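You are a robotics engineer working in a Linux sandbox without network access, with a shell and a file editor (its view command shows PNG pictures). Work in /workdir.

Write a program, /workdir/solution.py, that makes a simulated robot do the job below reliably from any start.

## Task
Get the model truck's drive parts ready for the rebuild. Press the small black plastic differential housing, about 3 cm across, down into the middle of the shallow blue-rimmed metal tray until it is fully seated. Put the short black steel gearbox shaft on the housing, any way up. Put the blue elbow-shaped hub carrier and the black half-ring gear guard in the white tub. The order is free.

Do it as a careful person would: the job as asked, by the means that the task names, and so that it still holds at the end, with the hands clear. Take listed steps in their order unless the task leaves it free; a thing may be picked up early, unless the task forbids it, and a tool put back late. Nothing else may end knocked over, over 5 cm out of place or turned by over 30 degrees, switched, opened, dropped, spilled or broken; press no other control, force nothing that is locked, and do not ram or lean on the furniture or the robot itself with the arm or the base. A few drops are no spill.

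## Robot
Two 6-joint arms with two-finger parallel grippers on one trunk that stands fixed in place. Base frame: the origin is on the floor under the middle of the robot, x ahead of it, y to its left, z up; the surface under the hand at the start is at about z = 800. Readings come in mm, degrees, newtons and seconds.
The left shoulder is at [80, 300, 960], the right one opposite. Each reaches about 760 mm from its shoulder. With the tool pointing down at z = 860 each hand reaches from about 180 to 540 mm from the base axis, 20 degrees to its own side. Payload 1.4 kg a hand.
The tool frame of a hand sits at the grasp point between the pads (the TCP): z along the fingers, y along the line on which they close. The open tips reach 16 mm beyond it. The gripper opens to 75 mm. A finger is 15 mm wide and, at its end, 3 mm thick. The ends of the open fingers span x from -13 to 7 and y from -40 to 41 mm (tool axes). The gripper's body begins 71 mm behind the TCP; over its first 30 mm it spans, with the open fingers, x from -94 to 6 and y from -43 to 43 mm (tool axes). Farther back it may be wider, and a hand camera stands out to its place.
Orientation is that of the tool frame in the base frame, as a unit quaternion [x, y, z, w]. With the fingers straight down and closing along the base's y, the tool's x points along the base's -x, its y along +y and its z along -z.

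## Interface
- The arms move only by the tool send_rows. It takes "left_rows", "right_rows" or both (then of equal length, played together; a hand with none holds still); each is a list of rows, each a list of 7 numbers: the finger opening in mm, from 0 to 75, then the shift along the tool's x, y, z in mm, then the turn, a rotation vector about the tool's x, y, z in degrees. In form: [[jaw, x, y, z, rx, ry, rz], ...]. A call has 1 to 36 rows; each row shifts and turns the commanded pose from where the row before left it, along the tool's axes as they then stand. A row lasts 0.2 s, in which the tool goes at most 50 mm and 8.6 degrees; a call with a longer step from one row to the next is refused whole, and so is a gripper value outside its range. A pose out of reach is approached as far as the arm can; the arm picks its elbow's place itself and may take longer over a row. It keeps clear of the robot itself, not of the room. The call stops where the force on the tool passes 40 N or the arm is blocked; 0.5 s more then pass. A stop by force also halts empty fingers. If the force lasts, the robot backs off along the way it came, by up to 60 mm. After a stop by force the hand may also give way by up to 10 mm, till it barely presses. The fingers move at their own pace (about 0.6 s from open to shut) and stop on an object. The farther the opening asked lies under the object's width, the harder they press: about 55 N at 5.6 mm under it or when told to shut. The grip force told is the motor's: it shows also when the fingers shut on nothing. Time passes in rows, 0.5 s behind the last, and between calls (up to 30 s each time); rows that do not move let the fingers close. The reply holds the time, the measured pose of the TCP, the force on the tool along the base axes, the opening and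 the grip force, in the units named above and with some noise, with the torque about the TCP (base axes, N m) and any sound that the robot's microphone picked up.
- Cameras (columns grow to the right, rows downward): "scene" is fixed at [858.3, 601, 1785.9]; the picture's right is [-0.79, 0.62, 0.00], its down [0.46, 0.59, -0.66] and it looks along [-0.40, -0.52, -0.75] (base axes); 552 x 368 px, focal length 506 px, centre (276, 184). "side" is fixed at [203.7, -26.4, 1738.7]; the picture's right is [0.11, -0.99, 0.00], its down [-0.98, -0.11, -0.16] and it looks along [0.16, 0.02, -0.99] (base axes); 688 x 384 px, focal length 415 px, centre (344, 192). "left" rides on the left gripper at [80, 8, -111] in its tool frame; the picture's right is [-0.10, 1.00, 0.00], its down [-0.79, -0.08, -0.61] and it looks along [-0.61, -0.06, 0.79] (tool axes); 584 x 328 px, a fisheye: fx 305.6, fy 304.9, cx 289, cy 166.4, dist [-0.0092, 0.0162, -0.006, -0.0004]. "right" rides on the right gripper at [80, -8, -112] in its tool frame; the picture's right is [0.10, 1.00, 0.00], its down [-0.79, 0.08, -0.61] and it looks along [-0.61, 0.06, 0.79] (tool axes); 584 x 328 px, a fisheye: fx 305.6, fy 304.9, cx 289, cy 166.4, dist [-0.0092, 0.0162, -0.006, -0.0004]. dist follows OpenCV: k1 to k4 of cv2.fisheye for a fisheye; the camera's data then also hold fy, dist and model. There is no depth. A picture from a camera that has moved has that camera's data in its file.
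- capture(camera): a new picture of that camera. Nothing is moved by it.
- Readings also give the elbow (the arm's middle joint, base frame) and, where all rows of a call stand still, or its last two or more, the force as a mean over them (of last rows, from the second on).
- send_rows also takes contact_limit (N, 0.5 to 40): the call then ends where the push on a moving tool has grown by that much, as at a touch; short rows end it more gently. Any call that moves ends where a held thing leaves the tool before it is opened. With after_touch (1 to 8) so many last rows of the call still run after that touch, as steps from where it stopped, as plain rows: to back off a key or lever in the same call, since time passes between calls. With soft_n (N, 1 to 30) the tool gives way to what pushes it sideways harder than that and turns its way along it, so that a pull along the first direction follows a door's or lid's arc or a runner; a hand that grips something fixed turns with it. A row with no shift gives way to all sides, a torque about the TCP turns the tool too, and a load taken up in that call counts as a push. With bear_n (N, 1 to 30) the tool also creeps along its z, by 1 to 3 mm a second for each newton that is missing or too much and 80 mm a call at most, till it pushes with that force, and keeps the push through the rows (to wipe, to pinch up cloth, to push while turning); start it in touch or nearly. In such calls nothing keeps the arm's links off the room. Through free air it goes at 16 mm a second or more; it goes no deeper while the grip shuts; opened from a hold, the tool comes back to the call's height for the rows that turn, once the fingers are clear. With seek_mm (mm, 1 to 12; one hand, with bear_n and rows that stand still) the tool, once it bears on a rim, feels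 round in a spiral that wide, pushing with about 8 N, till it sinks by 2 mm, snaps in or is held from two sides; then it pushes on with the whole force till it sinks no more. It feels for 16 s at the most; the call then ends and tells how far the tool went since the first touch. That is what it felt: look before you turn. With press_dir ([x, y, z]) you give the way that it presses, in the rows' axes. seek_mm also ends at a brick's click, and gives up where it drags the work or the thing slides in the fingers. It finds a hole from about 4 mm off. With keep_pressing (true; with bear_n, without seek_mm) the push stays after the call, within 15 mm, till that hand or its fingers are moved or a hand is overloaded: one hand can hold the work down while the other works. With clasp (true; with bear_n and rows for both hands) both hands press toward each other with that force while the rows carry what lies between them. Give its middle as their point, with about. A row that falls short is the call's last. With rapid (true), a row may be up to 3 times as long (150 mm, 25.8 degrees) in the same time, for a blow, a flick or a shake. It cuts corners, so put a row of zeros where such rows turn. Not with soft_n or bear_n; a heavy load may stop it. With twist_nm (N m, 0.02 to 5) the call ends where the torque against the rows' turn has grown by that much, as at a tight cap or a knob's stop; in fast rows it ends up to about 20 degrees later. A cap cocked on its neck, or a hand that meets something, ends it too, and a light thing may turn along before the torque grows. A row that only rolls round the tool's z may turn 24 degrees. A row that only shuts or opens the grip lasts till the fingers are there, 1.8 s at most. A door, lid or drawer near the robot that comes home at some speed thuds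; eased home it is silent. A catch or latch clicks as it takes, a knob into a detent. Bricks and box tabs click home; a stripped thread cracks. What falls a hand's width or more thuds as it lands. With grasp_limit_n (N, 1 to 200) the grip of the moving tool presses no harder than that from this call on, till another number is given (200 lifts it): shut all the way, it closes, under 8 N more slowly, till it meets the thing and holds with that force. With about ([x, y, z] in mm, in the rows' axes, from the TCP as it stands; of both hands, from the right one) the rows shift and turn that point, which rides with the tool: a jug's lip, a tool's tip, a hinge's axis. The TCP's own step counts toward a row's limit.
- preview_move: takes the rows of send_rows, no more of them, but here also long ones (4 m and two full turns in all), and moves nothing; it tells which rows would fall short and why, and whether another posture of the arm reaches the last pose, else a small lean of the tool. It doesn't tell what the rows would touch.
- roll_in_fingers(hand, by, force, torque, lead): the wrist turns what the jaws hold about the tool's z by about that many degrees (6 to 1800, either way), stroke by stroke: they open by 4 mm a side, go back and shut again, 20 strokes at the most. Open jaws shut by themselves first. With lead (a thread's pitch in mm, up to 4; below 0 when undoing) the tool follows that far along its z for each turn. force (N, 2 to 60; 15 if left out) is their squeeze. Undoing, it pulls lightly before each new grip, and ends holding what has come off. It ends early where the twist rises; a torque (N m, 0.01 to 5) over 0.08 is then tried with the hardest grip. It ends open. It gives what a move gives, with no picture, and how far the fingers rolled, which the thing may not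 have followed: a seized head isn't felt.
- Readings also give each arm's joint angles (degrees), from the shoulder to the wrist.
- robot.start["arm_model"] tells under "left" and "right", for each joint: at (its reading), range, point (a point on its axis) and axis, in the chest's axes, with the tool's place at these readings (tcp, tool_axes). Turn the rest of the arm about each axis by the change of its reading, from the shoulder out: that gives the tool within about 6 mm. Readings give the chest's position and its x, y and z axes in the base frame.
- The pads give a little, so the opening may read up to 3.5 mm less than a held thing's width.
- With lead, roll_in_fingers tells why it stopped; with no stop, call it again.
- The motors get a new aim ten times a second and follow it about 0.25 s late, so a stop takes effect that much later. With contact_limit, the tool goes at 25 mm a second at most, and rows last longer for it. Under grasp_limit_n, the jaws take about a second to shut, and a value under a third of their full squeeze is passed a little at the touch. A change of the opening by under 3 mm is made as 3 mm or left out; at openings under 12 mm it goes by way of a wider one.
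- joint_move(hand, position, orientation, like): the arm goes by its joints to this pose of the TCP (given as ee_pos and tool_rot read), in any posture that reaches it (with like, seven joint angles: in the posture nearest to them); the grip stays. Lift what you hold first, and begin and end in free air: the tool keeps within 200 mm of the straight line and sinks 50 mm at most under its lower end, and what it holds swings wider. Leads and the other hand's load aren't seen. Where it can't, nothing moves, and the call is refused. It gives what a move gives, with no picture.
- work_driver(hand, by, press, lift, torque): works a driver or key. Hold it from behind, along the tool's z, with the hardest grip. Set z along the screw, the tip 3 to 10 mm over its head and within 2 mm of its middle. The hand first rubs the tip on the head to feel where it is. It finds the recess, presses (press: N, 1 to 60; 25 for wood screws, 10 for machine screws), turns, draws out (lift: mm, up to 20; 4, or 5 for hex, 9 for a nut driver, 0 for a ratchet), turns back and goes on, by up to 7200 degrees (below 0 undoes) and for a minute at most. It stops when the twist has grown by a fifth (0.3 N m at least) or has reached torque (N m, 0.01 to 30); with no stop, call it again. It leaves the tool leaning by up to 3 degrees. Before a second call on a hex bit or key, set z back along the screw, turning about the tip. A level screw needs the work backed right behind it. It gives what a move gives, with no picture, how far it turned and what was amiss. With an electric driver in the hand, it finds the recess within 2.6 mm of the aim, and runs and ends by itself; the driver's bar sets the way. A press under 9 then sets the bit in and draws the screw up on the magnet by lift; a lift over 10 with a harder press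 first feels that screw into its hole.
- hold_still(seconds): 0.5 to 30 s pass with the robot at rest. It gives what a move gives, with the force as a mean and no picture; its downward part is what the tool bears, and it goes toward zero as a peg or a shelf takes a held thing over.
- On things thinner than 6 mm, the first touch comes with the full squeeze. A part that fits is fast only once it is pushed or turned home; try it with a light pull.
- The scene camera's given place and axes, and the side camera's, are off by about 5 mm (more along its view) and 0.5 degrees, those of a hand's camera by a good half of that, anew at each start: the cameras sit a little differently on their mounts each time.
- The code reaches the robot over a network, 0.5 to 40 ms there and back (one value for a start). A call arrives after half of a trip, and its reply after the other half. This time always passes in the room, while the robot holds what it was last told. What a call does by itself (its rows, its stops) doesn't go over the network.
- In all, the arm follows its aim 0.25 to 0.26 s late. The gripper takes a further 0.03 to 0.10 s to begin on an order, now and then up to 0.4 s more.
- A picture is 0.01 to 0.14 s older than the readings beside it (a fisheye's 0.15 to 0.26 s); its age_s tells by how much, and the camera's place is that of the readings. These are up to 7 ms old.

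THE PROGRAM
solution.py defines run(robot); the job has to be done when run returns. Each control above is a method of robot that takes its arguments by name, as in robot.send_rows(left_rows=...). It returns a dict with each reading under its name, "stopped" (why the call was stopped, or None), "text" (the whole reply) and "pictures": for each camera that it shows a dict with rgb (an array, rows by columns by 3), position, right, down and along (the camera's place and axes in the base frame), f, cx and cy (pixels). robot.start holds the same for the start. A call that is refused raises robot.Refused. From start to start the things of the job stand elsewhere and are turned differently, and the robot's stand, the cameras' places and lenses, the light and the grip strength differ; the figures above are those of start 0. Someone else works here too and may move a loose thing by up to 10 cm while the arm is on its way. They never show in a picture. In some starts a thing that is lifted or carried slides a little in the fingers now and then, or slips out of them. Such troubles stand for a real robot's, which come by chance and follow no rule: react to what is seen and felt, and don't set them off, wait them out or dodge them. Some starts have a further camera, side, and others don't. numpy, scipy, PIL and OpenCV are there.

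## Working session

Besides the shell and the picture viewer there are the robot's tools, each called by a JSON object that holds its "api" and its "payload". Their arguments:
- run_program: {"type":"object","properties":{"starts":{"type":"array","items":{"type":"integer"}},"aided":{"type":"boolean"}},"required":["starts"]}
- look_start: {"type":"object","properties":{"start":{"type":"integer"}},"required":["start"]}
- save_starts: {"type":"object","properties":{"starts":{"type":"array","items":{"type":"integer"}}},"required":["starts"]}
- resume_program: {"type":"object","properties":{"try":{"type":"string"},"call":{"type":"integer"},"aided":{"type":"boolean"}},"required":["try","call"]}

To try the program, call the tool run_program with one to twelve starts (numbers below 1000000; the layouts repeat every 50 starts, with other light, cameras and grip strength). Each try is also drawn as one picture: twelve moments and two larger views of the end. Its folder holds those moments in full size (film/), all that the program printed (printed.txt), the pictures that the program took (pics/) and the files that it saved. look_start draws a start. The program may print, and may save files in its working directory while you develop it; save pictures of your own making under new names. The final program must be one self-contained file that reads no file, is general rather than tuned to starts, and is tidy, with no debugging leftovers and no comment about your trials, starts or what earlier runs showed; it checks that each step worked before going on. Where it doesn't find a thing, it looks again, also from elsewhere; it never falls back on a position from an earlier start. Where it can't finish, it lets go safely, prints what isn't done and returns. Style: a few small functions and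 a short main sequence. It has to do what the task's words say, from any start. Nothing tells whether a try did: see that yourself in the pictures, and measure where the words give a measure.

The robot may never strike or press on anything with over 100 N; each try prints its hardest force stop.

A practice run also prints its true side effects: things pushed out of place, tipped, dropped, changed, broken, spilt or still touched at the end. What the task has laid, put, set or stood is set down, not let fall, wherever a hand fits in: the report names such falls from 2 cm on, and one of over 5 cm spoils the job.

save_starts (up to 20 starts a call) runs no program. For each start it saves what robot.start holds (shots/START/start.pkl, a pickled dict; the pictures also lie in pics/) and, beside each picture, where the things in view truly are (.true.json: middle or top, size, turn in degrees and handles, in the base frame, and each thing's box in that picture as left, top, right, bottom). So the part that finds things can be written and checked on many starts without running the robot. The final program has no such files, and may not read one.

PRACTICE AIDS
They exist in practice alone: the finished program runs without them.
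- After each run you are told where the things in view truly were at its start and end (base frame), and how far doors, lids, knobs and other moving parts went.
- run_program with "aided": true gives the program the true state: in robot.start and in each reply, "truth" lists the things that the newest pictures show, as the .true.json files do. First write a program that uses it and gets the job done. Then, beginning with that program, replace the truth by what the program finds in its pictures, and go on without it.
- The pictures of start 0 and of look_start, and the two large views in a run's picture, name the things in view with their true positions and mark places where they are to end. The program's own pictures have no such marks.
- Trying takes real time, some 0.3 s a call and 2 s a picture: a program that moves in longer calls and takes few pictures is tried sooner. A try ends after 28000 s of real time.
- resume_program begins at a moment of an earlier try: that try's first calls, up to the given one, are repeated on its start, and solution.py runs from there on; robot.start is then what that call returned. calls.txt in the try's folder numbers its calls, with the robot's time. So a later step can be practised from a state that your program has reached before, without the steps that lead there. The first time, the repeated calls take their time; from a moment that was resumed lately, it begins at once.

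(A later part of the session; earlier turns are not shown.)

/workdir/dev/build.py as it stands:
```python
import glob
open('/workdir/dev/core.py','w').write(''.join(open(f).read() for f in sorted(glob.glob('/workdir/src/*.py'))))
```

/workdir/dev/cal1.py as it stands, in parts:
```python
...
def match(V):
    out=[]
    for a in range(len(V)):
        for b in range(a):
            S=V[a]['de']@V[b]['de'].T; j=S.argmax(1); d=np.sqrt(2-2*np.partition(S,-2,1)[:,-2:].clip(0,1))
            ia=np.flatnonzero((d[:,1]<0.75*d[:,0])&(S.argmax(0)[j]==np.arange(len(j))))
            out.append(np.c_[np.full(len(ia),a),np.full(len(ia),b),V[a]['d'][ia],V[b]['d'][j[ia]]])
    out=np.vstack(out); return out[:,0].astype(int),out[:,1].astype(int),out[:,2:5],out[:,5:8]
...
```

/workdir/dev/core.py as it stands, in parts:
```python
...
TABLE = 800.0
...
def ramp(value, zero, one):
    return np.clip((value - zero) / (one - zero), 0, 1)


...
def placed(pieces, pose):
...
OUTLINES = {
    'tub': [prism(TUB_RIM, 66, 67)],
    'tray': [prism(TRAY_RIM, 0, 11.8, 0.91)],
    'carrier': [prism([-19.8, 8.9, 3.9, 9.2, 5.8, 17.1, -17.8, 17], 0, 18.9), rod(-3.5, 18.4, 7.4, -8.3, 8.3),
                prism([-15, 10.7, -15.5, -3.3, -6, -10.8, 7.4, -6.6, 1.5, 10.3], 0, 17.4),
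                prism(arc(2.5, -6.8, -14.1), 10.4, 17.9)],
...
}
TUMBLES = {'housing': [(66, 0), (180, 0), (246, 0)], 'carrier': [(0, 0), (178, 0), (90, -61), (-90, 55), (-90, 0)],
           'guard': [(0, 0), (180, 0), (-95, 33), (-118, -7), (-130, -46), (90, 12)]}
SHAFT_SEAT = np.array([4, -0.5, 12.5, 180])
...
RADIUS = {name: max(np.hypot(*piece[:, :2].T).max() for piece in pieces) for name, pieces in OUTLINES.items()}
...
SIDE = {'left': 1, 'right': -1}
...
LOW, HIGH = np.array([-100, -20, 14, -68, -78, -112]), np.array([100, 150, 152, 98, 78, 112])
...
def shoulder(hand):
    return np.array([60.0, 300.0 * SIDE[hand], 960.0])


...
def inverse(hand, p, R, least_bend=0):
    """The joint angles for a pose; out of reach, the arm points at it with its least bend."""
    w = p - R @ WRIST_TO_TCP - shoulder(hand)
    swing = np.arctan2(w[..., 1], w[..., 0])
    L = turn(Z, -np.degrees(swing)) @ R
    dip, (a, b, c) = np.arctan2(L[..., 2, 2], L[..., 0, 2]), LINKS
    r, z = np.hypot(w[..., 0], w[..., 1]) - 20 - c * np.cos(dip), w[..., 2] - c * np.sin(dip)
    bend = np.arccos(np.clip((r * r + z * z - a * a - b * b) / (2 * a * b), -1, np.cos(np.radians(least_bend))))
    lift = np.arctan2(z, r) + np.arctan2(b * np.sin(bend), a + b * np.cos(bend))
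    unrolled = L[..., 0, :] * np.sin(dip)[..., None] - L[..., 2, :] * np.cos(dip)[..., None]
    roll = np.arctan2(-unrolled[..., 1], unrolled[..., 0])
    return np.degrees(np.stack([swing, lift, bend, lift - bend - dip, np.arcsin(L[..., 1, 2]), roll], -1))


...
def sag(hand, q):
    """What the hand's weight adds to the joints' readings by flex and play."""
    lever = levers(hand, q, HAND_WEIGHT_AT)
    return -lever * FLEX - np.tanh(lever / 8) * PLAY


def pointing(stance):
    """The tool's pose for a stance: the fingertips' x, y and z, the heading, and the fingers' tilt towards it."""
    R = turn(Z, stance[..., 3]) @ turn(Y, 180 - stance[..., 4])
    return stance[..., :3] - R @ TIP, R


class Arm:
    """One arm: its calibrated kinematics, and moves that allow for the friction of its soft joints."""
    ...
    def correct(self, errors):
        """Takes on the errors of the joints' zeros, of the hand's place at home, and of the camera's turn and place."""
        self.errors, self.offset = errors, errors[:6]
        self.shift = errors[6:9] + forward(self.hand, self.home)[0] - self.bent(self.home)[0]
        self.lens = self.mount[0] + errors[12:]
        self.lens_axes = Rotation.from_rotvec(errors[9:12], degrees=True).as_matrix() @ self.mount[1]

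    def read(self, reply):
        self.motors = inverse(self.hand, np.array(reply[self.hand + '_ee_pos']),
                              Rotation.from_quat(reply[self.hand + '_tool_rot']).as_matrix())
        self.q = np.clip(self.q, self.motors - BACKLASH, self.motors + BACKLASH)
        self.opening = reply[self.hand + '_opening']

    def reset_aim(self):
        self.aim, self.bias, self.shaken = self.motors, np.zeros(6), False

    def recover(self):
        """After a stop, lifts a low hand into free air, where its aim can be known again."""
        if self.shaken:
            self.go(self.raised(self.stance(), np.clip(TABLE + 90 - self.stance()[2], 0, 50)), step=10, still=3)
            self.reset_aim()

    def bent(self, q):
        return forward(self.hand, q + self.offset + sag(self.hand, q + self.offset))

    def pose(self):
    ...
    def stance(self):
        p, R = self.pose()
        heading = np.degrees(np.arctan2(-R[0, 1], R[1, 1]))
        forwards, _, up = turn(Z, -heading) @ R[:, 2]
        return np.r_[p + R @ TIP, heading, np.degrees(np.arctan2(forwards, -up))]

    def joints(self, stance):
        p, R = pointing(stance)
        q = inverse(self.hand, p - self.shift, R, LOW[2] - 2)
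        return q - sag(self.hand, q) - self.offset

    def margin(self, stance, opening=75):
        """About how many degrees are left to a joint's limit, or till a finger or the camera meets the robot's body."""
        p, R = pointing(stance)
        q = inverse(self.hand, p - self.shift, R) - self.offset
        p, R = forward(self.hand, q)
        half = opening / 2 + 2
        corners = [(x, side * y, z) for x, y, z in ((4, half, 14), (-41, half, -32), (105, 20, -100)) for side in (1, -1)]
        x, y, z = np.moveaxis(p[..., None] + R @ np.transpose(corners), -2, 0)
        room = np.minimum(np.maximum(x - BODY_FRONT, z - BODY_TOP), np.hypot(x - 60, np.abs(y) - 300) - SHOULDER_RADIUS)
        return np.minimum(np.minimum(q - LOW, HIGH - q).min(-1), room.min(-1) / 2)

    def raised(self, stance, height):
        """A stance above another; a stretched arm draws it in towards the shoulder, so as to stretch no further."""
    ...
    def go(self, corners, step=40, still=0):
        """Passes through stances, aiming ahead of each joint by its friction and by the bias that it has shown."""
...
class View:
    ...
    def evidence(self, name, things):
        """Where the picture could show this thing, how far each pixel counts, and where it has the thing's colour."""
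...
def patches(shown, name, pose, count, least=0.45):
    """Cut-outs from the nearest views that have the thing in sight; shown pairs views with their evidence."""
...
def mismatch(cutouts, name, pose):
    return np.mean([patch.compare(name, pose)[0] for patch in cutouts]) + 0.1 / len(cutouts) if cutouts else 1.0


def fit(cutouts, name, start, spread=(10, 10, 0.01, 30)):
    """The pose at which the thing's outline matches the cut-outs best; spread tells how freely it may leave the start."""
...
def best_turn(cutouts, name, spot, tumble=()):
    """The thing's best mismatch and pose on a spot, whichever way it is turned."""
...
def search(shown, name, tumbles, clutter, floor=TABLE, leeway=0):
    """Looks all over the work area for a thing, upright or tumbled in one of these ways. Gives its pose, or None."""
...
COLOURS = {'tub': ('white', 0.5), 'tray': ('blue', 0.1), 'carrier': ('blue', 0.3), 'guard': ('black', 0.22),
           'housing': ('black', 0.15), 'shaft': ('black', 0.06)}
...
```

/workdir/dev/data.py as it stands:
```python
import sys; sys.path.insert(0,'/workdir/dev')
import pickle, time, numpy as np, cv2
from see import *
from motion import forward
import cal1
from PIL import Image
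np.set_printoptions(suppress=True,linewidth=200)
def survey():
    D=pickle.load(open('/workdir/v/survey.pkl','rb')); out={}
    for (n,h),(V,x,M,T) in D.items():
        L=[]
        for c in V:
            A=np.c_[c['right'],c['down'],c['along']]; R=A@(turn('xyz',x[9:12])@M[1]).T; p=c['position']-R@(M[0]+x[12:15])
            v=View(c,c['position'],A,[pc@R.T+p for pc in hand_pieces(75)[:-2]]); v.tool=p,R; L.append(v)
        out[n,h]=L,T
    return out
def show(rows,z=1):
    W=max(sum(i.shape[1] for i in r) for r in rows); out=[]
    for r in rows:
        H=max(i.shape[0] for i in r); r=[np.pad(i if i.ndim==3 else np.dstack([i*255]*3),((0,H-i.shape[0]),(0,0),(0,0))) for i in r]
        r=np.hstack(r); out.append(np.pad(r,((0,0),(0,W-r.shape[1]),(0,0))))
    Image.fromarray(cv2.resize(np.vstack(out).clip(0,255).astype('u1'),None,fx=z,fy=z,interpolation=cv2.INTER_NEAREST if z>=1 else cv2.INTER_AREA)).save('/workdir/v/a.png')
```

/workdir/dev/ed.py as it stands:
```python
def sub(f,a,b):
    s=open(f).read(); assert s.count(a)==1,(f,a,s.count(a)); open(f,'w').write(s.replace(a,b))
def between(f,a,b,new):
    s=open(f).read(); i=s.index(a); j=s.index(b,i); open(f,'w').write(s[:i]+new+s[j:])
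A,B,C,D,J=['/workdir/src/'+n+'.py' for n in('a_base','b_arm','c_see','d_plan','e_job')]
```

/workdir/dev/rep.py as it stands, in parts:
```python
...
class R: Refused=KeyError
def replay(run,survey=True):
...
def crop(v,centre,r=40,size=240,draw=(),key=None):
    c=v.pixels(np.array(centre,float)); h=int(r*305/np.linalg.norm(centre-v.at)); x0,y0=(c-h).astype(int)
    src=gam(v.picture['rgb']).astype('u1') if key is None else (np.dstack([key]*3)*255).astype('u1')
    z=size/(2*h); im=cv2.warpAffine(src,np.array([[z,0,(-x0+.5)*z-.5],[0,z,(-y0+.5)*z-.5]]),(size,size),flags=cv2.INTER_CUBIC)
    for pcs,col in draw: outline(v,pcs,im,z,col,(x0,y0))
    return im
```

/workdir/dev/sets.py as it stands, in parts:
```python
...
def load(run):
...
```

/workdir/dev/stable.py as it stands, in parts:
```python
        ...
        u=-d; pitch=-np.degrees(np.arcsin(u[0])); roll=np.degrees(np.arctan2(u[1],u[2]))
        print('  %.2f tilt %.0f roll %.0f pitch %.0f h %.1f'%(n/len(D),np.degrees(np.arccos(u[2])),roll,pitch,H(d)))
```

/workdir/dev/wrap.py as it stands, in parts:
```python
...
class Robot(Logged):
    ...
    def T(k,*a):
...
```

```bash
cd /workdir; for s in 87 88; do echo == $s; sed -n '/FAULT/,$p' runs/060_start$s/trace.txt | grep -v '0.30 None\|refit tray s 0\.[123]\|refit housing s 0\.[12]'| cut -c1-135 | head -44; done
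```

```text
== 87
FAULT dropped, rel [-6.9  1.4  2.  12. ] tilt 0.0
c72 p30 search housing 0.12 [669.1  64.  800.  555.6] err [ 0.1  0.  -2.   0.6] tilt 0
c79 p32 search housing 0.11 [669.2  63.6 800.  196.4] err [ 0.2 -0.4 -2.   1.4] tilt 0
c79 p32 PLAN housing 19.0 left [  0.    1.5   4.5 180.   14.3] 49 tray [  0.   0.   2. 300.]
c90 p36  land [ 0.6 -0.7  1.7]
c92 p36  gripped b28 13.3 [0.5 1.1] [-5.1  2.9  1.6  2.7] tilt 4
c93 p36  lifted 13.3 [-5.2  2.8 -0.4  1.8] tilt 5
c93 p36 PLAN housing 6.1 left [  -0.5    1.5    5.6 -180.    14.3] 49 tray [  0.   0.   2. 300.]
FAULT dropped, rel [ -7.1  -2.6 -12.  -44. ] tilt 66.0
c102 p39 search housing 0.19 [664.4  69.3 800.  519.1  66.   -0. ] err [-4.6  1.3 12.  20.1] tilt 66
  ! 103 stopped in row 34 (left hand): the force on the tool passed its limit at 40 N (the readings are from after the stop); the comma
left arm: stopped in row 34 (left hand): the force on the tool passed its limit at 40 N (the readings are from after the stop); the com
c104 p39 PLAN housing 14.8 left [  0.5   0.1   7.5 180.   17.9] 40 10
c113 p43  refit tray s 1.00 err [-6.1  2.  -2.4 -7.1] tilt 0
c114 p43  land [-29.   10.6  -8.5]
c116 p43  land [-24.2   9.   -8. ]
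c118 p43  land [-27.6  10.6  -8.2]
c120 p43  land [-26.2  10.1  -8.3]
c123 p43  land [-28.9  10.8  -8.3]
c125 p43  gripped b46 0.0 [-30.8  -8.3] [ 13.2   1.2 -14.2 -10.4] tilt 66
missed the housing
left arm: out of reach
c166 p56 search housing 0.26 [ 637.  -176.2  800.   181.5] err [ -41.  -239.2   12.    33.5] tilt 66
c166 p56 PLAN housing 32.9 right [  0.9  -0.7   4.7 165.   24. ] 40 40
c169 p57  refit housing s 1.04 err [ -35.2 -246.7   11.6   42.7] tilt 66
the housing is not where it was
c179 p61 search housing 0.27 [657.4  36.3 800.    2.1] err [ -20.6  -26.7   12.  -145.9] tilt 66
c179 p61 PLAN housing 43.9 left [  0.9  -0.7   4.7 345.   24. ] 40 40
c182 p62  refit housing s 0.54 err [ -21.3  -27.8   11.6 -157.2] tilt 66
c184 p63  refit housing s 0.60 err [ -21.6  -28.8   10.4 -159.1] tilt 66
c186 p64  refit housing s 0.65 err [ -22.1  -29.3    9.2 -162.6] tilt 66
the housing is not where it was
c191 p66 search housing 0.28 [659.   35.7 800.  171.6] err [-19.  -27.3  12.   23.6] tilt 66
c191 p66 PLAN housing 41.0 left [  0.5  -0.5   4.7 180.   19.3] 40 40
c194 p67  refit housing s 0.34 err [-18.9 -26.9  11.9  26.5] tilt 66
c196 p68  refit housing s 0.32 err [-18.6 -27.1  11.6  25.5] tilt 66
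c198 p69  refit housing s 0.33 err [-18.3 -27.3  11.2  24.7] tilt 66
c200 p70  refit housing s 0.33 err [-17.4 -27.6  10.3  24.1] tilt 66
c201 p70  land [ 3.  -1.3  8.7]
c203 p70  land [0.1 0.1 1.5]
c205 p70  gripped b26 4.1 [3.1 1.4] [ 25.1  33.  -10.3 -25.4] tilt 66
left arm: out of reach
c212 p72 search housing 0.28 [641.4  53.7 800.  262.4] err [-46.6 -11.3  12.  117.4] tilt 66
the tray is not where it was
== 88
FAULT dropped, rel [-7.6  2.6  2.  91. ] tilt 0.0
c72 p30 search housing 0.14 [554.4  11.5 800.   25.3] err [-1.6 -0.5 -2.   5.3] tilt 0
c79 p32 search housing 0.11 [554.2  11.5 800.   24.7] err [-1.8 -0.5 -2.   4.7] tilt 0
c79 p32 PLAN housing 5.7 right [ 4.   1.5  4.5  0.  14.3] 34 tray [ 0.  0.  2. 90.]
c91 p36  land [-0.7  0.2  0.9]
c92 p36  gripped b56 15.0 [-0.5  1.6] [-0.3 -1.4  2.7  3.9] tilt 2
c93 p36  lifted 13.9 [-0.8  0.2 -5.2  1.1] tilt 15
c93 p36 PLAN housing 2.1 right [ 3.5  1.5  6.1  0.  15. ] 34 tray [ 0.  0.  2. 90.]
FAULT dropped, rel [ 4.1  2.8  2.  98. ] tilt 0.0
c102 p39 search housing 0.20 [555.8  -1.6 800.   37.5  66.   -0. ] err [-4.2 -2.6 -2.  10.5] tilt 0
  ! 103 stopped in row 28 (right hand): the force on the tool passed its limit at 40 N (the readings are from after the stop); the comm
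right arm: stopped in row 28 (right hand): the force on the tool passed its limit at 40 N (the readings are from after the stop); the c
c104 p39 PLAN housing 7.9 right [  0.8  -0.6   7.5 345.   21.9] 27 10
  ! 105 stopped in row 3 (right hand): the force on the tool passed its limit at 40 N (the readings are from after the stop); the comma
right arm: stopped in row 3 (right hand): the force on the tool passed its limit at 40 N (the readings are from after the stop); the co
c106 p39 PLAN housing 9.3 right [ 0.5  0.1  7.5  0.  17.9] 20 10
  ! 110 stopped in row 12 (right hand): the force on the tool passed its limit at 40 N (the readings are from after the stop); the comm
right arm: stopped in row 12 (right hand): the force on the tool passed its limit at 40 N (the readings are from after the stop); the c
c111 p40 PLAN housing 11.8 left [  0.8  -0.6   7.5 345.   21.9] 45 20
c123 p44  land [-0.2 -0.8 -0. ]
c125 p44  gripped b27 12.7 [-1.4 -2.1] [  4.7  -0.1  -2.7 -14.6] tilt 11
c126 p44  lifted 12.2 [  5.4   0.5  -8.3 -23.6] tilt 23
c126 p44 PLAN housing 3.5 left [ -0.5  -0.2   5.4 -15.   21.9] 20 None [360.  20. 800. 315.]
c130 p44  land [-0.6  0.   6.4]
c131 p44  land [-0.2 -0.1  6.2]
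c132 p44  land [ 1.1 -0.9  5.9]
c133 p44  land [ 2.3 -1.8  5.8]
c134 p44  land [ 2.5 -2.1  5.7]
c134 p44  placed b87 10.5 [  5.6   2.   -5.7 -18.9] tilt 0
c136 p44  released housing rel [ -71.9 -168.8    0.     5. ] tilt 0.0
c141 p46 search housing 0.09 [372.9  17.  800.  652.5] err [-1.1  0.   0.  -1.5] tilt 0
c141 p46 PLAN housing 4.6 left [ 4.   1.5  4.5  0.  14.3] 40 tray [ 0.  0.  2. 80.]
c151 p50  land [-0.4  0.3  0.4]
c152 p50  gripped b107 14.1 [-0.4  1.6] [ 1.2  2.3 -3.   2.2] tilt 5
c153 p50  lifted 13.2 [ 2.9  2.1 -8.3 -4.6] tilt 16
c153 p50 PLAN housing 3.0 left [ 3.6  1.5  6.1  0.  14.3] 40 tray [ 0.  0.  2. 80.]
  ! 154 stopped in row 5 (left hand): the held thing left the tool; the commanded pose is now the measured one stops so far: 3, the har
left arm: the housing has slipped out
c160 p52 search housing 0.08 [401.2  25.3 800.  394.8 180.   -0. ] err [-1.8 -0.7  0.  88.8] tilt 180
c166 p54 search housing 0.06 [401.   25.5 800.   35.6 180.   -0. ] err [-2.  -0.5  0.  89.6] tilt 180
c166 p54 PLAN housing 35.4 left [  0.5  -0.1   4.7 270.   30.8] 45 -26
c176 p58  land [-0.9  0.4  1.2]
c177 p58  gripped b111 30.5 [-0.9  1.5] [  0.5   1.6  -0.5 -90.5] tilt 180
c178 p58  lifted 30.5 [  0.5   1.2  -0.8 -90.2] tilt 180
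```

```bash
cd /workdir; cat > /tmp/c1.py <<'EOF'
import sys; sys.path.insert(0,'/workdir/dev')
from rep import *
run,a,b=sys.argv[1],int(sys.argv[2]),int(sys.argv[3])
L=pickle.load(open(f'/workdir/runs/{run}/log.pkl','rb')); r=R(); r.start=L[0][2]; arms={h:Arm(r,h) for h in SIDE}
for x,e in zip(arms.values(),[k['errors'] for n,k,_ in L if n=='note' and k['kind']=='cal'][-1]): x.correct(e)
c=0
for n,k,rep in L[1:]:
    if n=='note': continue
    c+=1
    if n=='send_rows':
        h=[h for h in SIDE if h+'_rows' in k][0]; arms[h].read(rep); rows=np.array(k[h+'_rows'])
        if a<=c<=b: print(c,h[0],len(rows),'jaw',rows[0,0],'st',arms[h].stance(),'q',arms[h].motors,'F',rep[h+'_force'],'other',np.round(rep[[x for x in SIDE if x!=h][0]+'_ee_pos']),'STOP' if rep['stopped'] else '')
        if a<=c<=b and rep['stopped']: print('   ',rep['text'].split('\n')[0][:400])
    elif a<=c<=b: print(c,n)
EOF
python /tmp/c1.py 060_start88 94 112; python /tmp/c1.py 060_start87 96 108
```

```text
94 r 7 jaw 0.0 st [557.4   8.1 840.6  19.   33.7] q [34.1 40.8 52.  39.8 -7.8 14.1] F [-2.4, -1.5, 0.1] other [290. 384. 953.] 
95 r 2 jaw 17.1 st [557.6   7.9 840.6  19.   33.6] q [34.  40.7 51.9 39.8 -7.8 14. ] F [-3.4, -2.6, 0.7] other [290. 384. 953.] 
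96 r 2 jaw 0.0 st [557.6   7.8 840.6  18.9  33.7] q [34.1 40.7 52.  39.8 -7.9 14.2] F [-1.7, -1.3, -0.4] other [290. 384. 953.] 
97 capture
98 r 11 jaw 0.0 st [515.5 -49.8 907.5  28.7  18.7] q [29.4 43.6 37.9 70.8  0.7  2.3] F [-4.2, -1.4, -0.5] other [290. 384. 953.] 
99 r 3 jaw 75.0 st [515.3 -49.6 908.   28.7  18.4] q [29.4 43.2 36.9 71.6  0.9  2.3] F [1.0, 0.5, 1.3] other [290. 384. 952.] 
100 capture
101 r 8 jaw 75.0 st [499.8   3.  904.1  34.3  24.8] q [35.7 47.5 46.7 59.7  0.4  2.7] F [4.3, 2.9, 0.4] other [290. 384. 952.] 
102 capture
103 r 36 jaw 75.0 st [508.2  -2.8 876.   69.1  14.7] q [ 34.5  27.6  14.6  83.9   8.5 -32.1] F [1.2, 0.8, -3.2] other [290. 384. 952.] STOP
    t: 229.7
104 r 5 jaw 75.0 st [508.3  -5.3 907.8  68.7  17.4] q [ 33.9  31.3  14.6  85.1   9.7 -32.2] F [-9.5, -6.0, -7.2] other [290. 384. 952.] 
105 r 30 jaw 29.853830315753086 st [511.4  -5.  896.6  67.6  17.9] q [ 33.3  30.6  15.9  83.3  11.  -31.4] F [10.6, 6.3, 2.4] other [290. 384. 952.] STOP
    t: 232.7
106 r 6 jaw 29.853830315753086 st [510.5  -4.5 898.9  67.9  18. ] q [ 33.4  30.1  14.4  84.4  11.3 -31.6] F [8.5, 5.5, 1.5] other [290. 384. 952.] 
107 r 15 jaw 25.89837375367251 st [537.3 -12.9 892.   37.7  20.1] q [31.5 29.8 15.9 77.6  3.1 -4.2] F [3.9, 1.5, 1.2] other [290. 384. 952.] 
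108 r 4 jaw 25.89837375367251 st [537.8 -12.9 877.2  37.8  19.3] q [31.4 29.  17.7 75.8  3.2 -4.3] F [2.0, 2.4, 0.8] other [290. 384. 952.] 
109 capture
110 r 17 jaw 25.89837375367251 st [534.7 -14.8 832.4  37.8  15.1] q [31.5 22.6 14.9 76.4  3.2 -4.4] F [7.2, 3.3, -0.9] other [290. 384. 952.] STOP
    t: 243.4
111 r 12 jaw 25.89837375367251 st [525.9 -21.2 894.2  37.6  17.4] q [31.9 30.8 17.  80.2  2.3 -4.2] F [2.1, 1.7, -0.7] other [290. 384. 952.] 
112 r 36 jaw 25.89837375367251 st [ 289.1 -388.2  942.3  -20.2    0.5] q [-23.3  90.5  96.6  77.6   1.6  -1.4] F [3.0, -1.4, 2.0] other [290. 384. 952.] 
96 l 2 jaw 0.0 st [657.   66.1 859.7 -56.9  48.9] q [-15.8  32.6  38.8  37.6 -28.7  28.1] F [-7.6, 2.0, -0.8] other [ 294. -388.  952.] 
97 capture
98 l 13 jaw 0.0 st [574.2  67.4 903.2 -24.5  29.7] q [-25.6  44.2  42.5  56.7   1.5  -2.5] F [-0.4, 0.4, 0.5] other [ 294. -388.  952.] 
99 l 3 jaw 75.0 st [573.7  67.9 905.2 -24.4  29.7] q [-25.6  44.3  42.3  57.    1.6  -2.6] F [-5.9, 2.3, -1.1] other [ 294. -388.  952.] 
100 capture
101 l 9 jaw 75.0 st [590.7 123.6 906.5 -18.6  25.6] q [-19.2  39.7  32.4  66.4   1.6  -2.2] F [-7.2, 1.4, -1.9] other [ 294. -388.  952.] 
102 capture
103 l 36 jaw 75.0 st [575.1 115.4 872.2  36.   11.4] q [-18.3  25.8  12.2  86.5   6.7 -56.1] F [9.1, -2.8, 0.6] other [ 294. -388.  952.] STOP
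    t: 236.9
104 l 6 jaw 75.0 st [572.7 116.8 906.4  35.3  15.6] q [-19.8  28.9  10.2  89.4  10.6 -56.3] F [-9.9, 4.1, -4.3] other [ 294. -388.  952.] 
105 l 33 jaw 25.898364449779894 st [617.1  89.9 871.9 -21.   32. ] q [-21.9  37.1  37.5  52.2   1.8  -2.1] F [1.7, -1.3, -0.7] other [ 294. -388.  952.] 
106 l 7 jaw 25.898364449779894 st [634.4  83.  872.2 -21.1  36.2] q [-21.7  36.5  38.1  46.9   1.7  -2. ] F [-3.9, 2.0, -0.2] other [ 294. -388.  952.] 
107 capture
108 l 13 jaw 25.898364449779894 st [639.1  80.3 834.7 -21.1  36.2] q [-21.7  33.6  41.2  40.8   1.5  -2.1] F [-4.3, 1.4, 0.3] other [ 294. -388.  952.] 
```

```bash
cd /workdir; grep -c '40 N' runs/04[6-9]*/trace.txt runs/05*/trace.txt | grep -v ':0'; cat > dev/t_route.py <<'EOF'
"""calls whose rows stretch the arm further than at both ends"""
import sys,glob; sys.path.insert(0,'/workdir/dev')
from rep import *
for d in sorted(sum([glob.glob(f'/workdir/runs/{a}*') for a in sys.argv[1:]],[])):
    L=pickle.load(open(d+'/log.pkl','rb')); last=L[0][2]; c=0; out=[]
    for n,k,rep in L[1:]:
        if n=='note': continue
        c+=1
        if n!='send_rows': continue
        h=[h for h in SIDE if h+'_rows' in k][0]; p=np.array(last[h+'_ee_pos']); Rm=Rotation.from_quat(last[h+'_tool_rot']).as_matrix(); P=[(p,Rm)]
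        for r in k[h+'_rows']: p=p+Rm@r[1:4]; Rm=Rm@Rotation.from_rotvec(r[4:],degrees=True).as_matrix(); P.append((p,Rm))
        b=np.array([inverse(h,*x)[2] for x in P]); z=np.array([x[0][2] for x in P]); last=rep
        if b.min()<17 and len(b)>12: out.append('c%d b%.0f dz%.0f'%(c,b.min(),z.min()-min(z[0],z[-1])))
    print(d[-11:],' | '.join(out))
EOF
python dev/t_route.py 058
```

```text
runs/046_start85/trace.txt:1
runs/053_start57/trace.txt:1
runs/058_start64/trace.txt:2
runs/058_start68/trace.txt:2
runs/059_start87/trace.txt:1
058_start64 c91 b12 dz0 | c92 b11 dz-2 | c114 b14 dz-8 | c115 b17 dz0 | c118 b13 dz0 | c119 b11 dz-3
058_start66 c85 b11 dz0 | c86 b10 dz-2 | c109 b16 dz-7 | c113 b11 dz0 | c114 b11 dz-2
058_start67 c91 b11 dz0 | c92 b8 dz-5 | c119 b16 dz-8 | c123 b10 dz0 | c124 b9 dz-4
058_start68 c92 b14 dz-2 | c93 b13 dz0 | c96 b13 dz0 | c97 b13 dz-3 | c120 b14 dz-2 | c121 b14 dz0 | c124 b13 dz0 | c125 b15 dz-1
058_start69 c89 b13 dz-9 | c90 b14 dz0 | c93 b6 dz0 | c94 b5 dz-2 | c117 b13 dz-8 | c121 b12 dz0 | c122 b13 dz-3 | c289 b14 dz0
058_start70 c74 b14 dz0 | c75 b11 dz-2 | c101 b12 dz0 | c102 b13 dz-2
058_start71 c76 b14 dz0 | c77 b9 dz-3 | c104 b13 dz-9 | c105 b14 dz0 | c108 b12 dz0 | c109 b9 dz-2
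058_start73 c74 b14 dz0 | c75 b12 dz-0 | c100 b11 dz0 | c101 b13 dz-0
058_start74 c87 b15 dz-8 | c91 b11 dz0 | c92 b12 dz-1 | c115 b14 dz-9 | c119 b11 dz0 | c120 b6 dz-1
058_start75 c92 b13 dz-9 | c93 b16 dz0 | c96 b10 dz0 | c97 b10 dz-4 | c115 b12 dz0 | c116 b14 dz-2 | c136 b8 dz0 | c137 b9 dz-4 | c163 b13 dz-6 | c164 b16 dz0 | c167 b10 dz0 | c168 b9 dz-2
```

```bash
cd /workdir; grep -h -B2 -A2 '40 N' runs/046_start85/trace.txt runs/053_start57/trace.txt runs/058_start64/trace.txt runs/058_start68/trace.txt | cut -c1-210; python /tmp/c1.py 058_start75 90 98
```

```text
c150 p48 PLAN housing 7.4 right [ 5.   1.5  5.9  0.  15.2] 40 tray [  0.   0.   2. 200.]
right arm: the housing has shifted in the fingers
c151 p48 PLAN housing 4.5 right [ 5.   1.5  5.9  0.  15.2] 40 None [380.  40. 800.  60.]
  ! 152 stopped in row 9 (right hand): the held thing left the tool; the commanded pose is now the measured one stopped in row 9 (right hand): the held thing left the tool; the commanded pose is now the measure
right arm: the housing has slipped out
--
c50 p23 survey tub [ 0.1 -1. ] tray [ 0.3 -0.4] carrier [-0.9 -2.1] guard [-0.5  0.2] housing [-0.8  0.1] shaft [-0.1 -0.6]
c50 p23 PLAN guard 7.0 left [ 22.9   1.   13.  110.    4. ] 40 None [360.   0. 800. 150.]
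c54 p24  refit guard s 0.13 err [-1.3  0.7 -0.   0.2] tilt 0
c56 p25  refit guard s 1.34 err [10.9 50.5 -0.9 -7.2] tilt 0
--
c50 p23 survey tub [-1.5 -0.9] tray [-1.6 -1.3] carrier [-0.   0.6] guard [-1.1 -1.5] housing [-0.9  0.1] shaft [-2.   0.1]
c50 p23 PLAN guard 6.9 left [ 22.9   1.   13.  290.    4. ] 40 None [380. -80. 800. 330.]
c54 p24  refit guard s 0.15 err [-2.2 -2.7 -0.2  2.9] tilt 0
c56 p25  refit guard s 0.15 err [-1.6 -2.9 -0.3  2.1] tilt 0
--
c60 p25  gripped b39 5.5 [-1.8 -3.3] [-0.2  5.6  0.3 -8.9] tilt 1
c61 p25  lifted 5.5 [-0.9  5.3 -0.6 -9. ] tilt 1
c61 p25 PLAN guard 5.3 left [ 22.3   2.7   9.7 -70.    5.5] 40 None [380. -80. 800. 330.]
c65 p25  land [ 0.9 -1.6  2.1]
c65 p25  placed b69 5.5 [-3.5  4.5 -2.1 -8.9] tilt 0
--
c50 p23 search guard 0.22 [668.1 171.3 800.  564.2] err [-7.9 -2.7 -0.   1.2] tilt 0
c50 p23 survey tub [-3.6 -1.5] tray [-2.2 -2.5] carrier [-0.8 -0.4] guard [-2.  -2.5] housing [0.1 0.6] shaft [-3.1 -1.4]
c50 p23 PLAN guard 7.5 left [ 14.3  11.3  13.  150.    4. ] 40 None [400.  20. 800. 135.]
c54 p24  refit guard s 0.14 err [-2.4 -1.9 -0.  -1. ] tilt 0
c56 p25  refit guard s 0.14 err [-2.9 -1.8 -0.5 -1.6] tilt 0
--
c60 p25  gripped b40 5.5 [-1.  -4.4] [-3.2  1.8  0.5 16.8] tilt 0
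c61 p25  lifted 5.5 [-4.4  1.5  0.1 17.1] tilt 1
c61 p25 PLAN guard 5.9 left [ 15.2  10.8   8.6 150.    5.5] 40 None [400.  20. 800. 135.]
c65 p25  land [ 3.9 -2.3  4.8]
c66 p25  land [ 3.7 -2.7  5.1]
90 r 9 jaw 12.0 st [567.7 -86.9 831.5  26.2  26.7] q [22.6 32.  37.3 62.1 -0.3 -3.7] F [1.5, 1.7, -1.7] other [299. 396. 945.] 
91 r 8 jaw 12.0 st [550.9 -92.6 902.   26.2  26.6] q [22.8 38.9 34.  72.3 -0.3 -3.7] F [-0.8, -1.5, -1.7] other [299. 396. 945.] 
92 r 36 jaw 12.0 st [ 511.8 -109.8  911.3   91.5    5.4] q [ 26.9  31.4  16.2 101.4   0.2 -65.3] F [7.6, 3.7, 1.4] other [299. 396. 945.] 
93 r 24 jaw 12.0 st [ 462.7 -133.4  906.3  119.    -7.9] q [ 31.5  48.   49.9  92.6  -9.9 -88. ] F [5.0, 2.3, 0.3] other [299. 396. 945.] 
94 r 3 jaw 75.0 st [ 461.3 -134.   905.4  119.2   -7.9] q [ 31.6  48.5  50.8  92.   -9.9 -88.2] F [5.5, 2.7, 0.3] other [299. 396. 945.] 
95 capture
96 r 36 jaw 75.0 st [ 498.6 -117.   883.4   48.6    5.1] q [ 25.8  26.   12.  101.2  -5.2 -23.6] F [7.5, 4.3, 0.3] other [299. 396. 945.] 
97 r 36 jaw 75.0 st [ 470.2 -132.1  902.6  -47.7   -6.5] q [ 14.3  37.8  32.2 100.7   5.3  61.5] F [-6.6, -1.7, -2.6] other [299. 396. 945.] 
98 r 11 jaw 75.0 st [ 458.6 -135.8  905.7  -74.4   -7.8] q [13.2 49.4 52.3 91.4  6.2 87.3] F [5.6, 1.1, 0.7] other [299. 396. 945.] 
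```

```bash
cd /workdir; cat > /tmp/e6.py <<'EOF'
import sys; sys.path.insert(0,'/workdir/dev')
from ed import *
sub(B,'''    """The joint angles for a pose; out of reach, the arm points at it with its least bend."""''','''    """The joint angles for a pose; where the arm would have less than its least bend, it stops short at that height."""''')
sub(B,'''    bend = np.arccos(np.clip((r * r + z * z - a * a - b * b) / (2 * a * b), -1, np.cos(np.radians(least_bend))))
''','''    r = np.minimum(r, np.sqrt(a * a + b * b + 2 * a * b * np.cos(np.radians(least_bend)) - z * z))
    bend = np.arccos(np.clip((r * r + z * z - a * a - b * b) / (2 * a * b), -1, 1))
''')
between(B,'    def recover(self):','    def bent(','''    def recover(self):
        """After a stop, takes the hand into free air and away from full stretch, where its aim can be known again."""
        if self.shaken:
            above = self.raised(self.stance(), max(TABLE + 90 - self.stance()[2], 0))
            inward = (shoulder(self.hand)[:2] - above[:2]) * 0.06 * ramp(self.q[2], 45, 25)
            self.go([above, above + [*inward, 0, 0, 0]], step=10, still=3)
            self.reset_aim()

''')
between(B,'    def joints(self, stance):','    def margin(','''    def joints(self, route):
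        """The motors' angles along a route; on the way, the arm keeps off full stretch as far as it does at both ends."""
        p, R = pointing(np.vstack([self.stance(), route]))
        at_ends = inverse(self.hand, p - self.shift, R, LOW[2] - 2)[[0, -1], 2]
        q = inverse(self.hand, p - self.shift, R, min(*at_ends, 32))[1:]
        return q - sag(self.hand, q) - self.offset

''')
EOF
python /tmp/e6.py; python dev/build.py; grep -n '\.joints(' src/*.py dev/faults.py
cat > /tmp/v4.py <<'EOF'
import sys; sys.path.insert(0,'/workdir/dev')
from rep import *
arms,V,notes=replay('060_start80')
idx=[37,38,39,40,41,42]; t=V[38].T['housing']; print(t); th={k:V[38].T[k][:4] for k in ('tub','tray')}
shown=[(V[j],V[j].evidence('housing',th)) for j in idx]; spot=np.r_[t[:2],800,0]; cut=patches(shown,'housing',spot,6,.3); print(len(cut))
OUTLINES['h2']=OUTLINES['housing']; COLOURS['h2']=COLOURS['housing']; RADIUS['h2']=RADIUS['housing']
res=[]
for roll in range(0,360,30):
    for pitch in (-90,-60,-30,0,30,60,90):
        c=[np.r_[spot[:3],y,roll,pitch] for y in range(0,360,20)]; s=[mismatch(cut[:3],'h2',p) for p in c]; res.append((min(s),c[int(np.argmin(s))]))
res.sort(key=lambda r:r[0]); best=[]
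for s,p in res[:10]:
    for _ in range(2): p=fit(cut,'h2',p)
    best.append((mismatch(cut,'h2',p),p))
best.sort(key=lambda r:r[0])
for s,p in best: print('%.3f'%s,p,'tilt %.0f'%np.degrees(np.arccos(np.cos(np.radians(p[4]))*np.cos(np.radians(p[5])))))
p=best[0][1]; c=spot[:3]+[0,0,7]
cv2.imwrite('/tmp/a.png',np.vstack([np.hstack([crop(V[j],c,28,220,d) for j in idx]) for d in ([],[(placed(OUTLINES['housing'],p),(255,0,0))])])[...,::-1])
EOF
python /tmp/v4.py
```

```text
src/b_arm.py:188:        targets = np.clip(self.joints(self.route(corners)), LOW - 3, HIGH + 3)
[427. -67. 788.  93.  90.]
6
0.195 [425.8 -68.3 800.  135.4 273.4  -1.9] tilt 87
0.196 [425.8 -68.3 800.  135.4 273.1  -1.8] tilt 87
0.196 [425.8 -68.3 800.  135.5 273.2  -1.8] tilt 87
0.259 [426.9 -68.8 800.  137.9  90.2   3.5] tilt 90
0.259 [426.8 -68.8 800.  137.9  89.6   3.4] tilt 90
0.291 [425.6 -66.2 800.  326.2 174.5   6.1] tilt 172
0.304 [426.8 -68.6 800.  131.8  -3.6  -4.2] tilt 6
0.304 [426.8 -68.6 800.  131.8  -3.2  -4.4] tilt 5
0.310 [426.3 -67.9 800.  132.6 346.8  -3.4] tilt 14
0.322 [425.5 -66.6 800.  320.1 142.9   3.9] tilt 143
```

View /tmp/a.png

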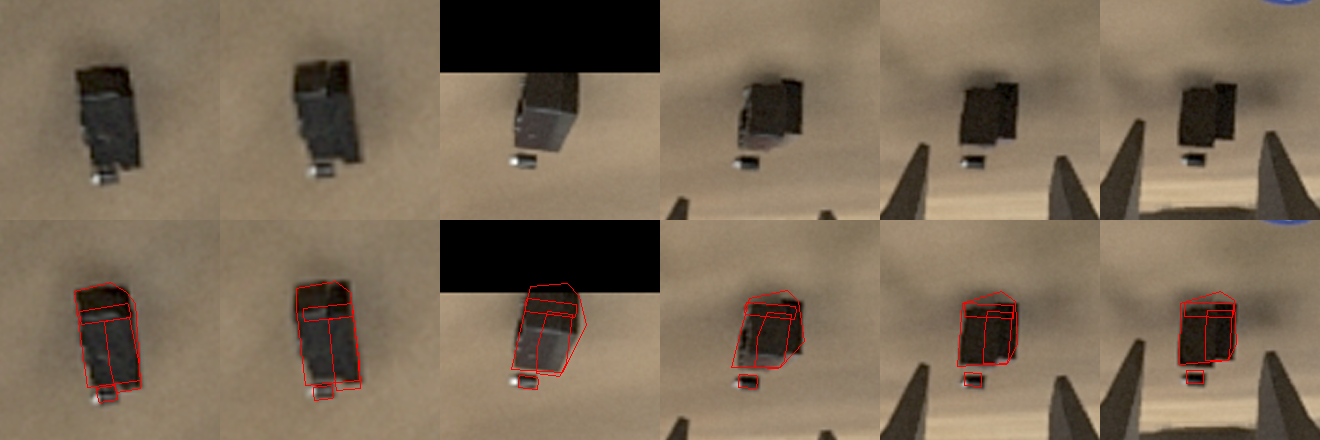

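```bash
cd /workdir; cat > /tmp/v5.py <<'EOF'
import sys; sys.path.insert(0,'/workdir/dev')
from rep import *
arms,V,notes=replay('060_start80')
idx=[37,38,39,40,41,42]; t=V[38].T['housing']; th={k:V[38].T[k][:4] for k in ('tub','tray')}
shown=[(V[j],V[j].evidence('housing',th)) for j in idx]; spot=np.r_[t[:2],800,0]; cut=patches(shown,'housing',spot,6,.3)
best=[]
for roll in (270,90):
  for pitch in (-90,-45,-30,-20,-10,0,10,20,30,45,90):
    c=[np.r_[spot[:3],y,roll,pitch] for y in range(0,360,20)]; p=min(c,key=lambda p:mismatch(cut[:3],'housing',p))
    a=fit(cut,'housing',p); b=fit(cut,'housing',a,(10,10,3,30)); best.append((mismatch(cut,'housing',b),b)); print(roll,pitch,'%.2f'%mismatch(cut,'housing',a),a[:4],'| %.2f'%best[-1][0],b[:4])
p=min(best,key=lambda r:r[0])[1]; c=spot[:3]+[0,0,7]
cv2.imwrite('/tmp/a.png',np.hstack([crop(V[j],c,28,220,[(placed(OUTLINES['housing'],p),(255,0,0))]) for j in idx])[...,::-1])
EOF
python /tmp/v5.py
```

```text
270 -90 0.42 [424.8 -66.3 800.  318.1] | 0.37 [429.5 -70.3 793.7 319.1]
270 -45 0.43 [423.6 -65.2 800.  317.5] | 0.35 [428.8 -69.9 793.1 317.1]
270 -30 0.37 [424.  -65.6 800.  316.5] | 0.34 [427.1 -68.4 796.3 316.3]
270 -20 0.32 [425.5 -66.9 800.  315.8] | 0.33 [426.4 -67.8 799.  315.5]
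270 -10 0.25 [427.4 -69.5 800.  136.6] | 0.19 [425.  -67.5 802.4 136.6]
270 0 0.20 [425.5 -68.  800.  136.2] | 0.20 [425.3 -67.8 800.2 136.2]
270 10 0.29 [424.1 -66.8 800.  135.3] | 0.25 [426.  -68.5 797.3 135.2]
270 20 0.32 [423.4 -66.2 800.  135.2] | 0.30 [426.5 -68.9 795.2 133.9]
270 30 0.36 [422.8 -65.6 800.  135.6] | 0.32 [427.2 -69.6 794.  131.8]
270 45 0.43 [421.3 -62.8 800.  315.8] | 0.42 [424.9 -66.  796.4 315.8]
270 90 0.43 [423.2 -65.5 800.  311.6] | 0.35 [429.6 -70.9 792.  310. ]
90 -90 0.45 [424.2 -65.9 800.  320.8] | 0.37 [430.3 -71.2 790.7 317.5]
90 -45 0.40 [423.  -64.8 800.  322.6] | 0.35 [427.7 -69.1 793.3 318.3]
90 -30 0.38 [423.7 -65.5 800.  321.1] | 0.33 [427.8 -69.2 794.6 317.8]
90 -20 0.35 [423.9 -65.7 800.  320.5] | 0.30 [427.3 -68.8 796.1 318.1]
90 -10 0.33 [424.4 -66.3 800.  319.4] | 0.30 [427.2 -68.9 796.9 317.4]
90 0 0.27 [426.  -68.1 800.  138.4] | 0.24 [427.8 -69.6 797.8 138. ]
90 10 0.26 [427.4 -69.2 800.  137.8] | 0.26 [426.8 -68.8 800.7 137.7]
90 20 0.29 [425.4 -67.7 800.  136.7] | 0.28 [427.1 -69.  797.9 137.1]
90 30 0.34 [423.9 -66.5 800.  135.8] | 0.30 [427.2 -69.1 794.8 136.8]
90 45 0.39 [421.4 -64.3 800.  134.8] | 0.33 [426.  -68.  792.6 135.8]
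90 90 0.43 [424.4 -66.1 800.  317.8] | 0.40 [428.9 -69.9 794.  318.5]
```

View /tmp/a.png

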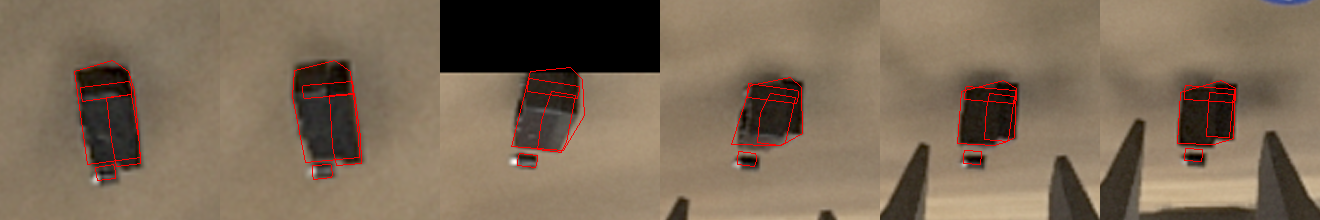

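```bash
cd /workdir; cat > /tmp/e7.py <<'EOF'
import sys; sys.path.insert(0,'/workdir/dev')
from ed import *
sub(A,'''TUMBLES = {'housing': [(66, 0), (180, 0), (246, 0)], 'carrier': [(0, 0), (178, 0), (90, -61), (-90, 55), (-90, 0)],
''','''TUMBLES = {'housing': [(66, 0), (180, 0), (246, 0), (270, -4)],
           'carrier': [(0, 0), (178, 0), (90, -61), (-90, 55), (-90, 0)],
''')
EOF
python /tmp/e7.py; python dev/build.py; cat > dev/t_which.py <<'EOF'
"""scores of each tumble for the housing where a run looked closely"""
import sys,re; sys.path.insert(0,'/workdir/dev')
from rep import *
ims=[]
for run in sys.argv[2:]:
    arms,V,N=replay(run); lines=open(f'/workdir/runs/{run}/trace.txt').read().split('\n'); done=0
    for a,l in zip(lines,lines[1:]):
        m=re.match(r'c\d+ p(\d+) search housing',l)
        if m and 'refit tray' in a and done<3:
            j=int(m[1]); T=V[j].T; tray=[k['pose'] for i,k in N if k['kind']=='refit' and i==j][0]; done+=1
            shown=[(v,v.evidence('housing',{'tray':tray,'tub':T['tub'][:4]})) for v in V[j-3:j+1]]; spot=np.r_[T['housing'][:2],802,0]
            cut=patches(shown,'housing',spot,4); res=[best_turn(cut,'housing',spot,t) for t in [()]+TUMBLES['housing']]; k=int(np.argmin([r[0] for r in res]))
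            print(run[-6:],j,'tilt %.0f'%T['housing'][4],len(cut),' '.join('%.2f'%r[0] for r in res),'->',['up',66,180,115,90][k],flush=True)
            if T['housing'][4]>80:
                c=T['tray'][:3]+[0,0,6]; ev=shown[-1][1]
                ims.append(np.vstack([crop(V[j-1],c,42,170,[(placed(OUTLINES['housing'],res[k][1]),(255,0,0))]),crop(V[j],c,42,170),crop(V[j],c,42,170,key=ev[...,0]*(0.4+0.6*ev[...,1])+0.25*(1-ev[...,1]))]))
cv2.imwrite(sys.argv[1],np.hstack(ims)[...,::-1])
EOF
export OMP_NUM_THREADS=1 OPENBLAS_NUM_THREADS=1
python dev/t_which.py /tmp/a.png 060_start76 060_start80 060_start83 059_start83 > /tmp/wa.txt 2>&1 &
python dev/t_which.py /tmp/b.png 059_start77 059_start87 059_start81 059_start119 060_start77 060_start87 060_start88 > /tmp/wb.txt 2>&1; wait; cat /tmp/wa.txt /tmp/wb.txt | cut -c1-150
python - <<'EOF'
import glob,re,numpy as np
S={}
for f in glob.glob('/workdir/runs/04[6]*/trace.txt')+glob.glob('/workdir/runs/05[38]*/trace.txt'):
    L=open(f).read().split('\n')
    for a,l in zip(L,L[1:]):
        m=re.search(r'refit (\w+) s ([\d.]+) err \[ *(\S+) +(\S+).*tilt (\d+)',l)
        if m and int(m[5])<10 and abs(float(m[3]))+abs(float(m[4]))<10 and m[2]!='1.00': S.setdefault(m[1]+('_seated' if 'refit tray' in a and m[1]=='housing' else ''),[]).append(float(m[2]))
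for k,v in S.items(): print(k,len(v),np.percentile(v,[50,90,99]).round(2),sorted(v)[-4:])
EOF
```

```text
tart76 44 tilt 115 4 0.40 0.49 0.45 0.53 0.53 -> up
tart76 52 tilt 90 4 0.38 0.46 0.44 0.48 0.47 -> up
tart76 90 tilt 90 4 0.38 0.49 0.50 0.48 0.50 -> up
tart80 32 tilt 90 4 0.30 0.40 0.33 0.42 0.36 -> up
tart83 32 tilt 115 4 0.28 0.38 0.36 0.39 0.39 -> up
tart83 72 tilt 90 3 0.39 0.46 0.47 0.45 0.46 -> up
tart83 106 tilt 90 2 0.39 0.44 0.38 0.40 0.41 -> 180
tart83 36 tilt 90 3 0.32 0.44 0.41 0.43 0.41 -> up
tart77 36 tilt 66 3 0.20 0.32 0.29 0.42 0.34 -> up
tart87 32 tilt 66 4 0.23 0.22 0.27 0.31 0.28 -> 66
tart87 88 tilt 66 3 0.22 0.20 0.30 0.35 0.32 -> 66
tart87 96 tilt 66 4 0.24 0.23 0.35 0.33 0.34 -> 66
tart81 32 tilt 0 4 0.17 0.30 0.29 0.36 0.33 -> up
tart81 41 tilt 0 4 0.14 0.31 0.27 0.33 0.27 -> up
art119 32 tilt 26 4 0.21 0.27 0.30 0.31 0.31 -> up
tart77 32 tilt 0 4 0.22 0.34 0.31 0.39 0.37 -> up
tart77 40 tilt 0 4 0.23 0.37 0.30 0.40 0.36 -> up
tart77 49 tilt 0 4 0.19 0.34 0.30 0.36 0.32 -> up
tart87 32 tilt 0 4 0.12 0.28 0.26 0.30 0.27 -> up
tart87 78 tilt 66 4 0.21 0.23 0.23 0.28 0.24 -> up
tart88 32 tilt 0 4 0.11 0.25 0.28 0.29 0.24 -> up
Traceback (most recent call last):
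  File "/workdir/dev/t_which.py", line 17, in <module>
    cv2.imwrite(sys.argv[1],np.hstack(ims)[...,::-1])
                            ~~~~~~~~~^^^^^
ValueError: need at least one array to concatenate
guard 112 [0.14 0.15 0.34] [0.29, 0.29, 0.35, 0.37]
tub 206 [0.18 0.25 0.35] [0.31, 0.35, 0.35, 0.44]
carrier 70 [0.14 0.16 0.17] [0.17, 0.17, 0.17, 0.18]
housing 153 [0.14 0.17 0.23] [0.22, 0.23, 0.24, 0.34]
tray 463 [0.12 0.16 0.3 ] [0.32, 0.37, 0.39, 0.58]
housing_seated 33 [0.24 0.34 0.42] [0.34, 0.35, 0.4, 0.43]
shaft 185 [0.15 0.21 0.32] [0.31, 0.32, 0.33, 0.37]
```

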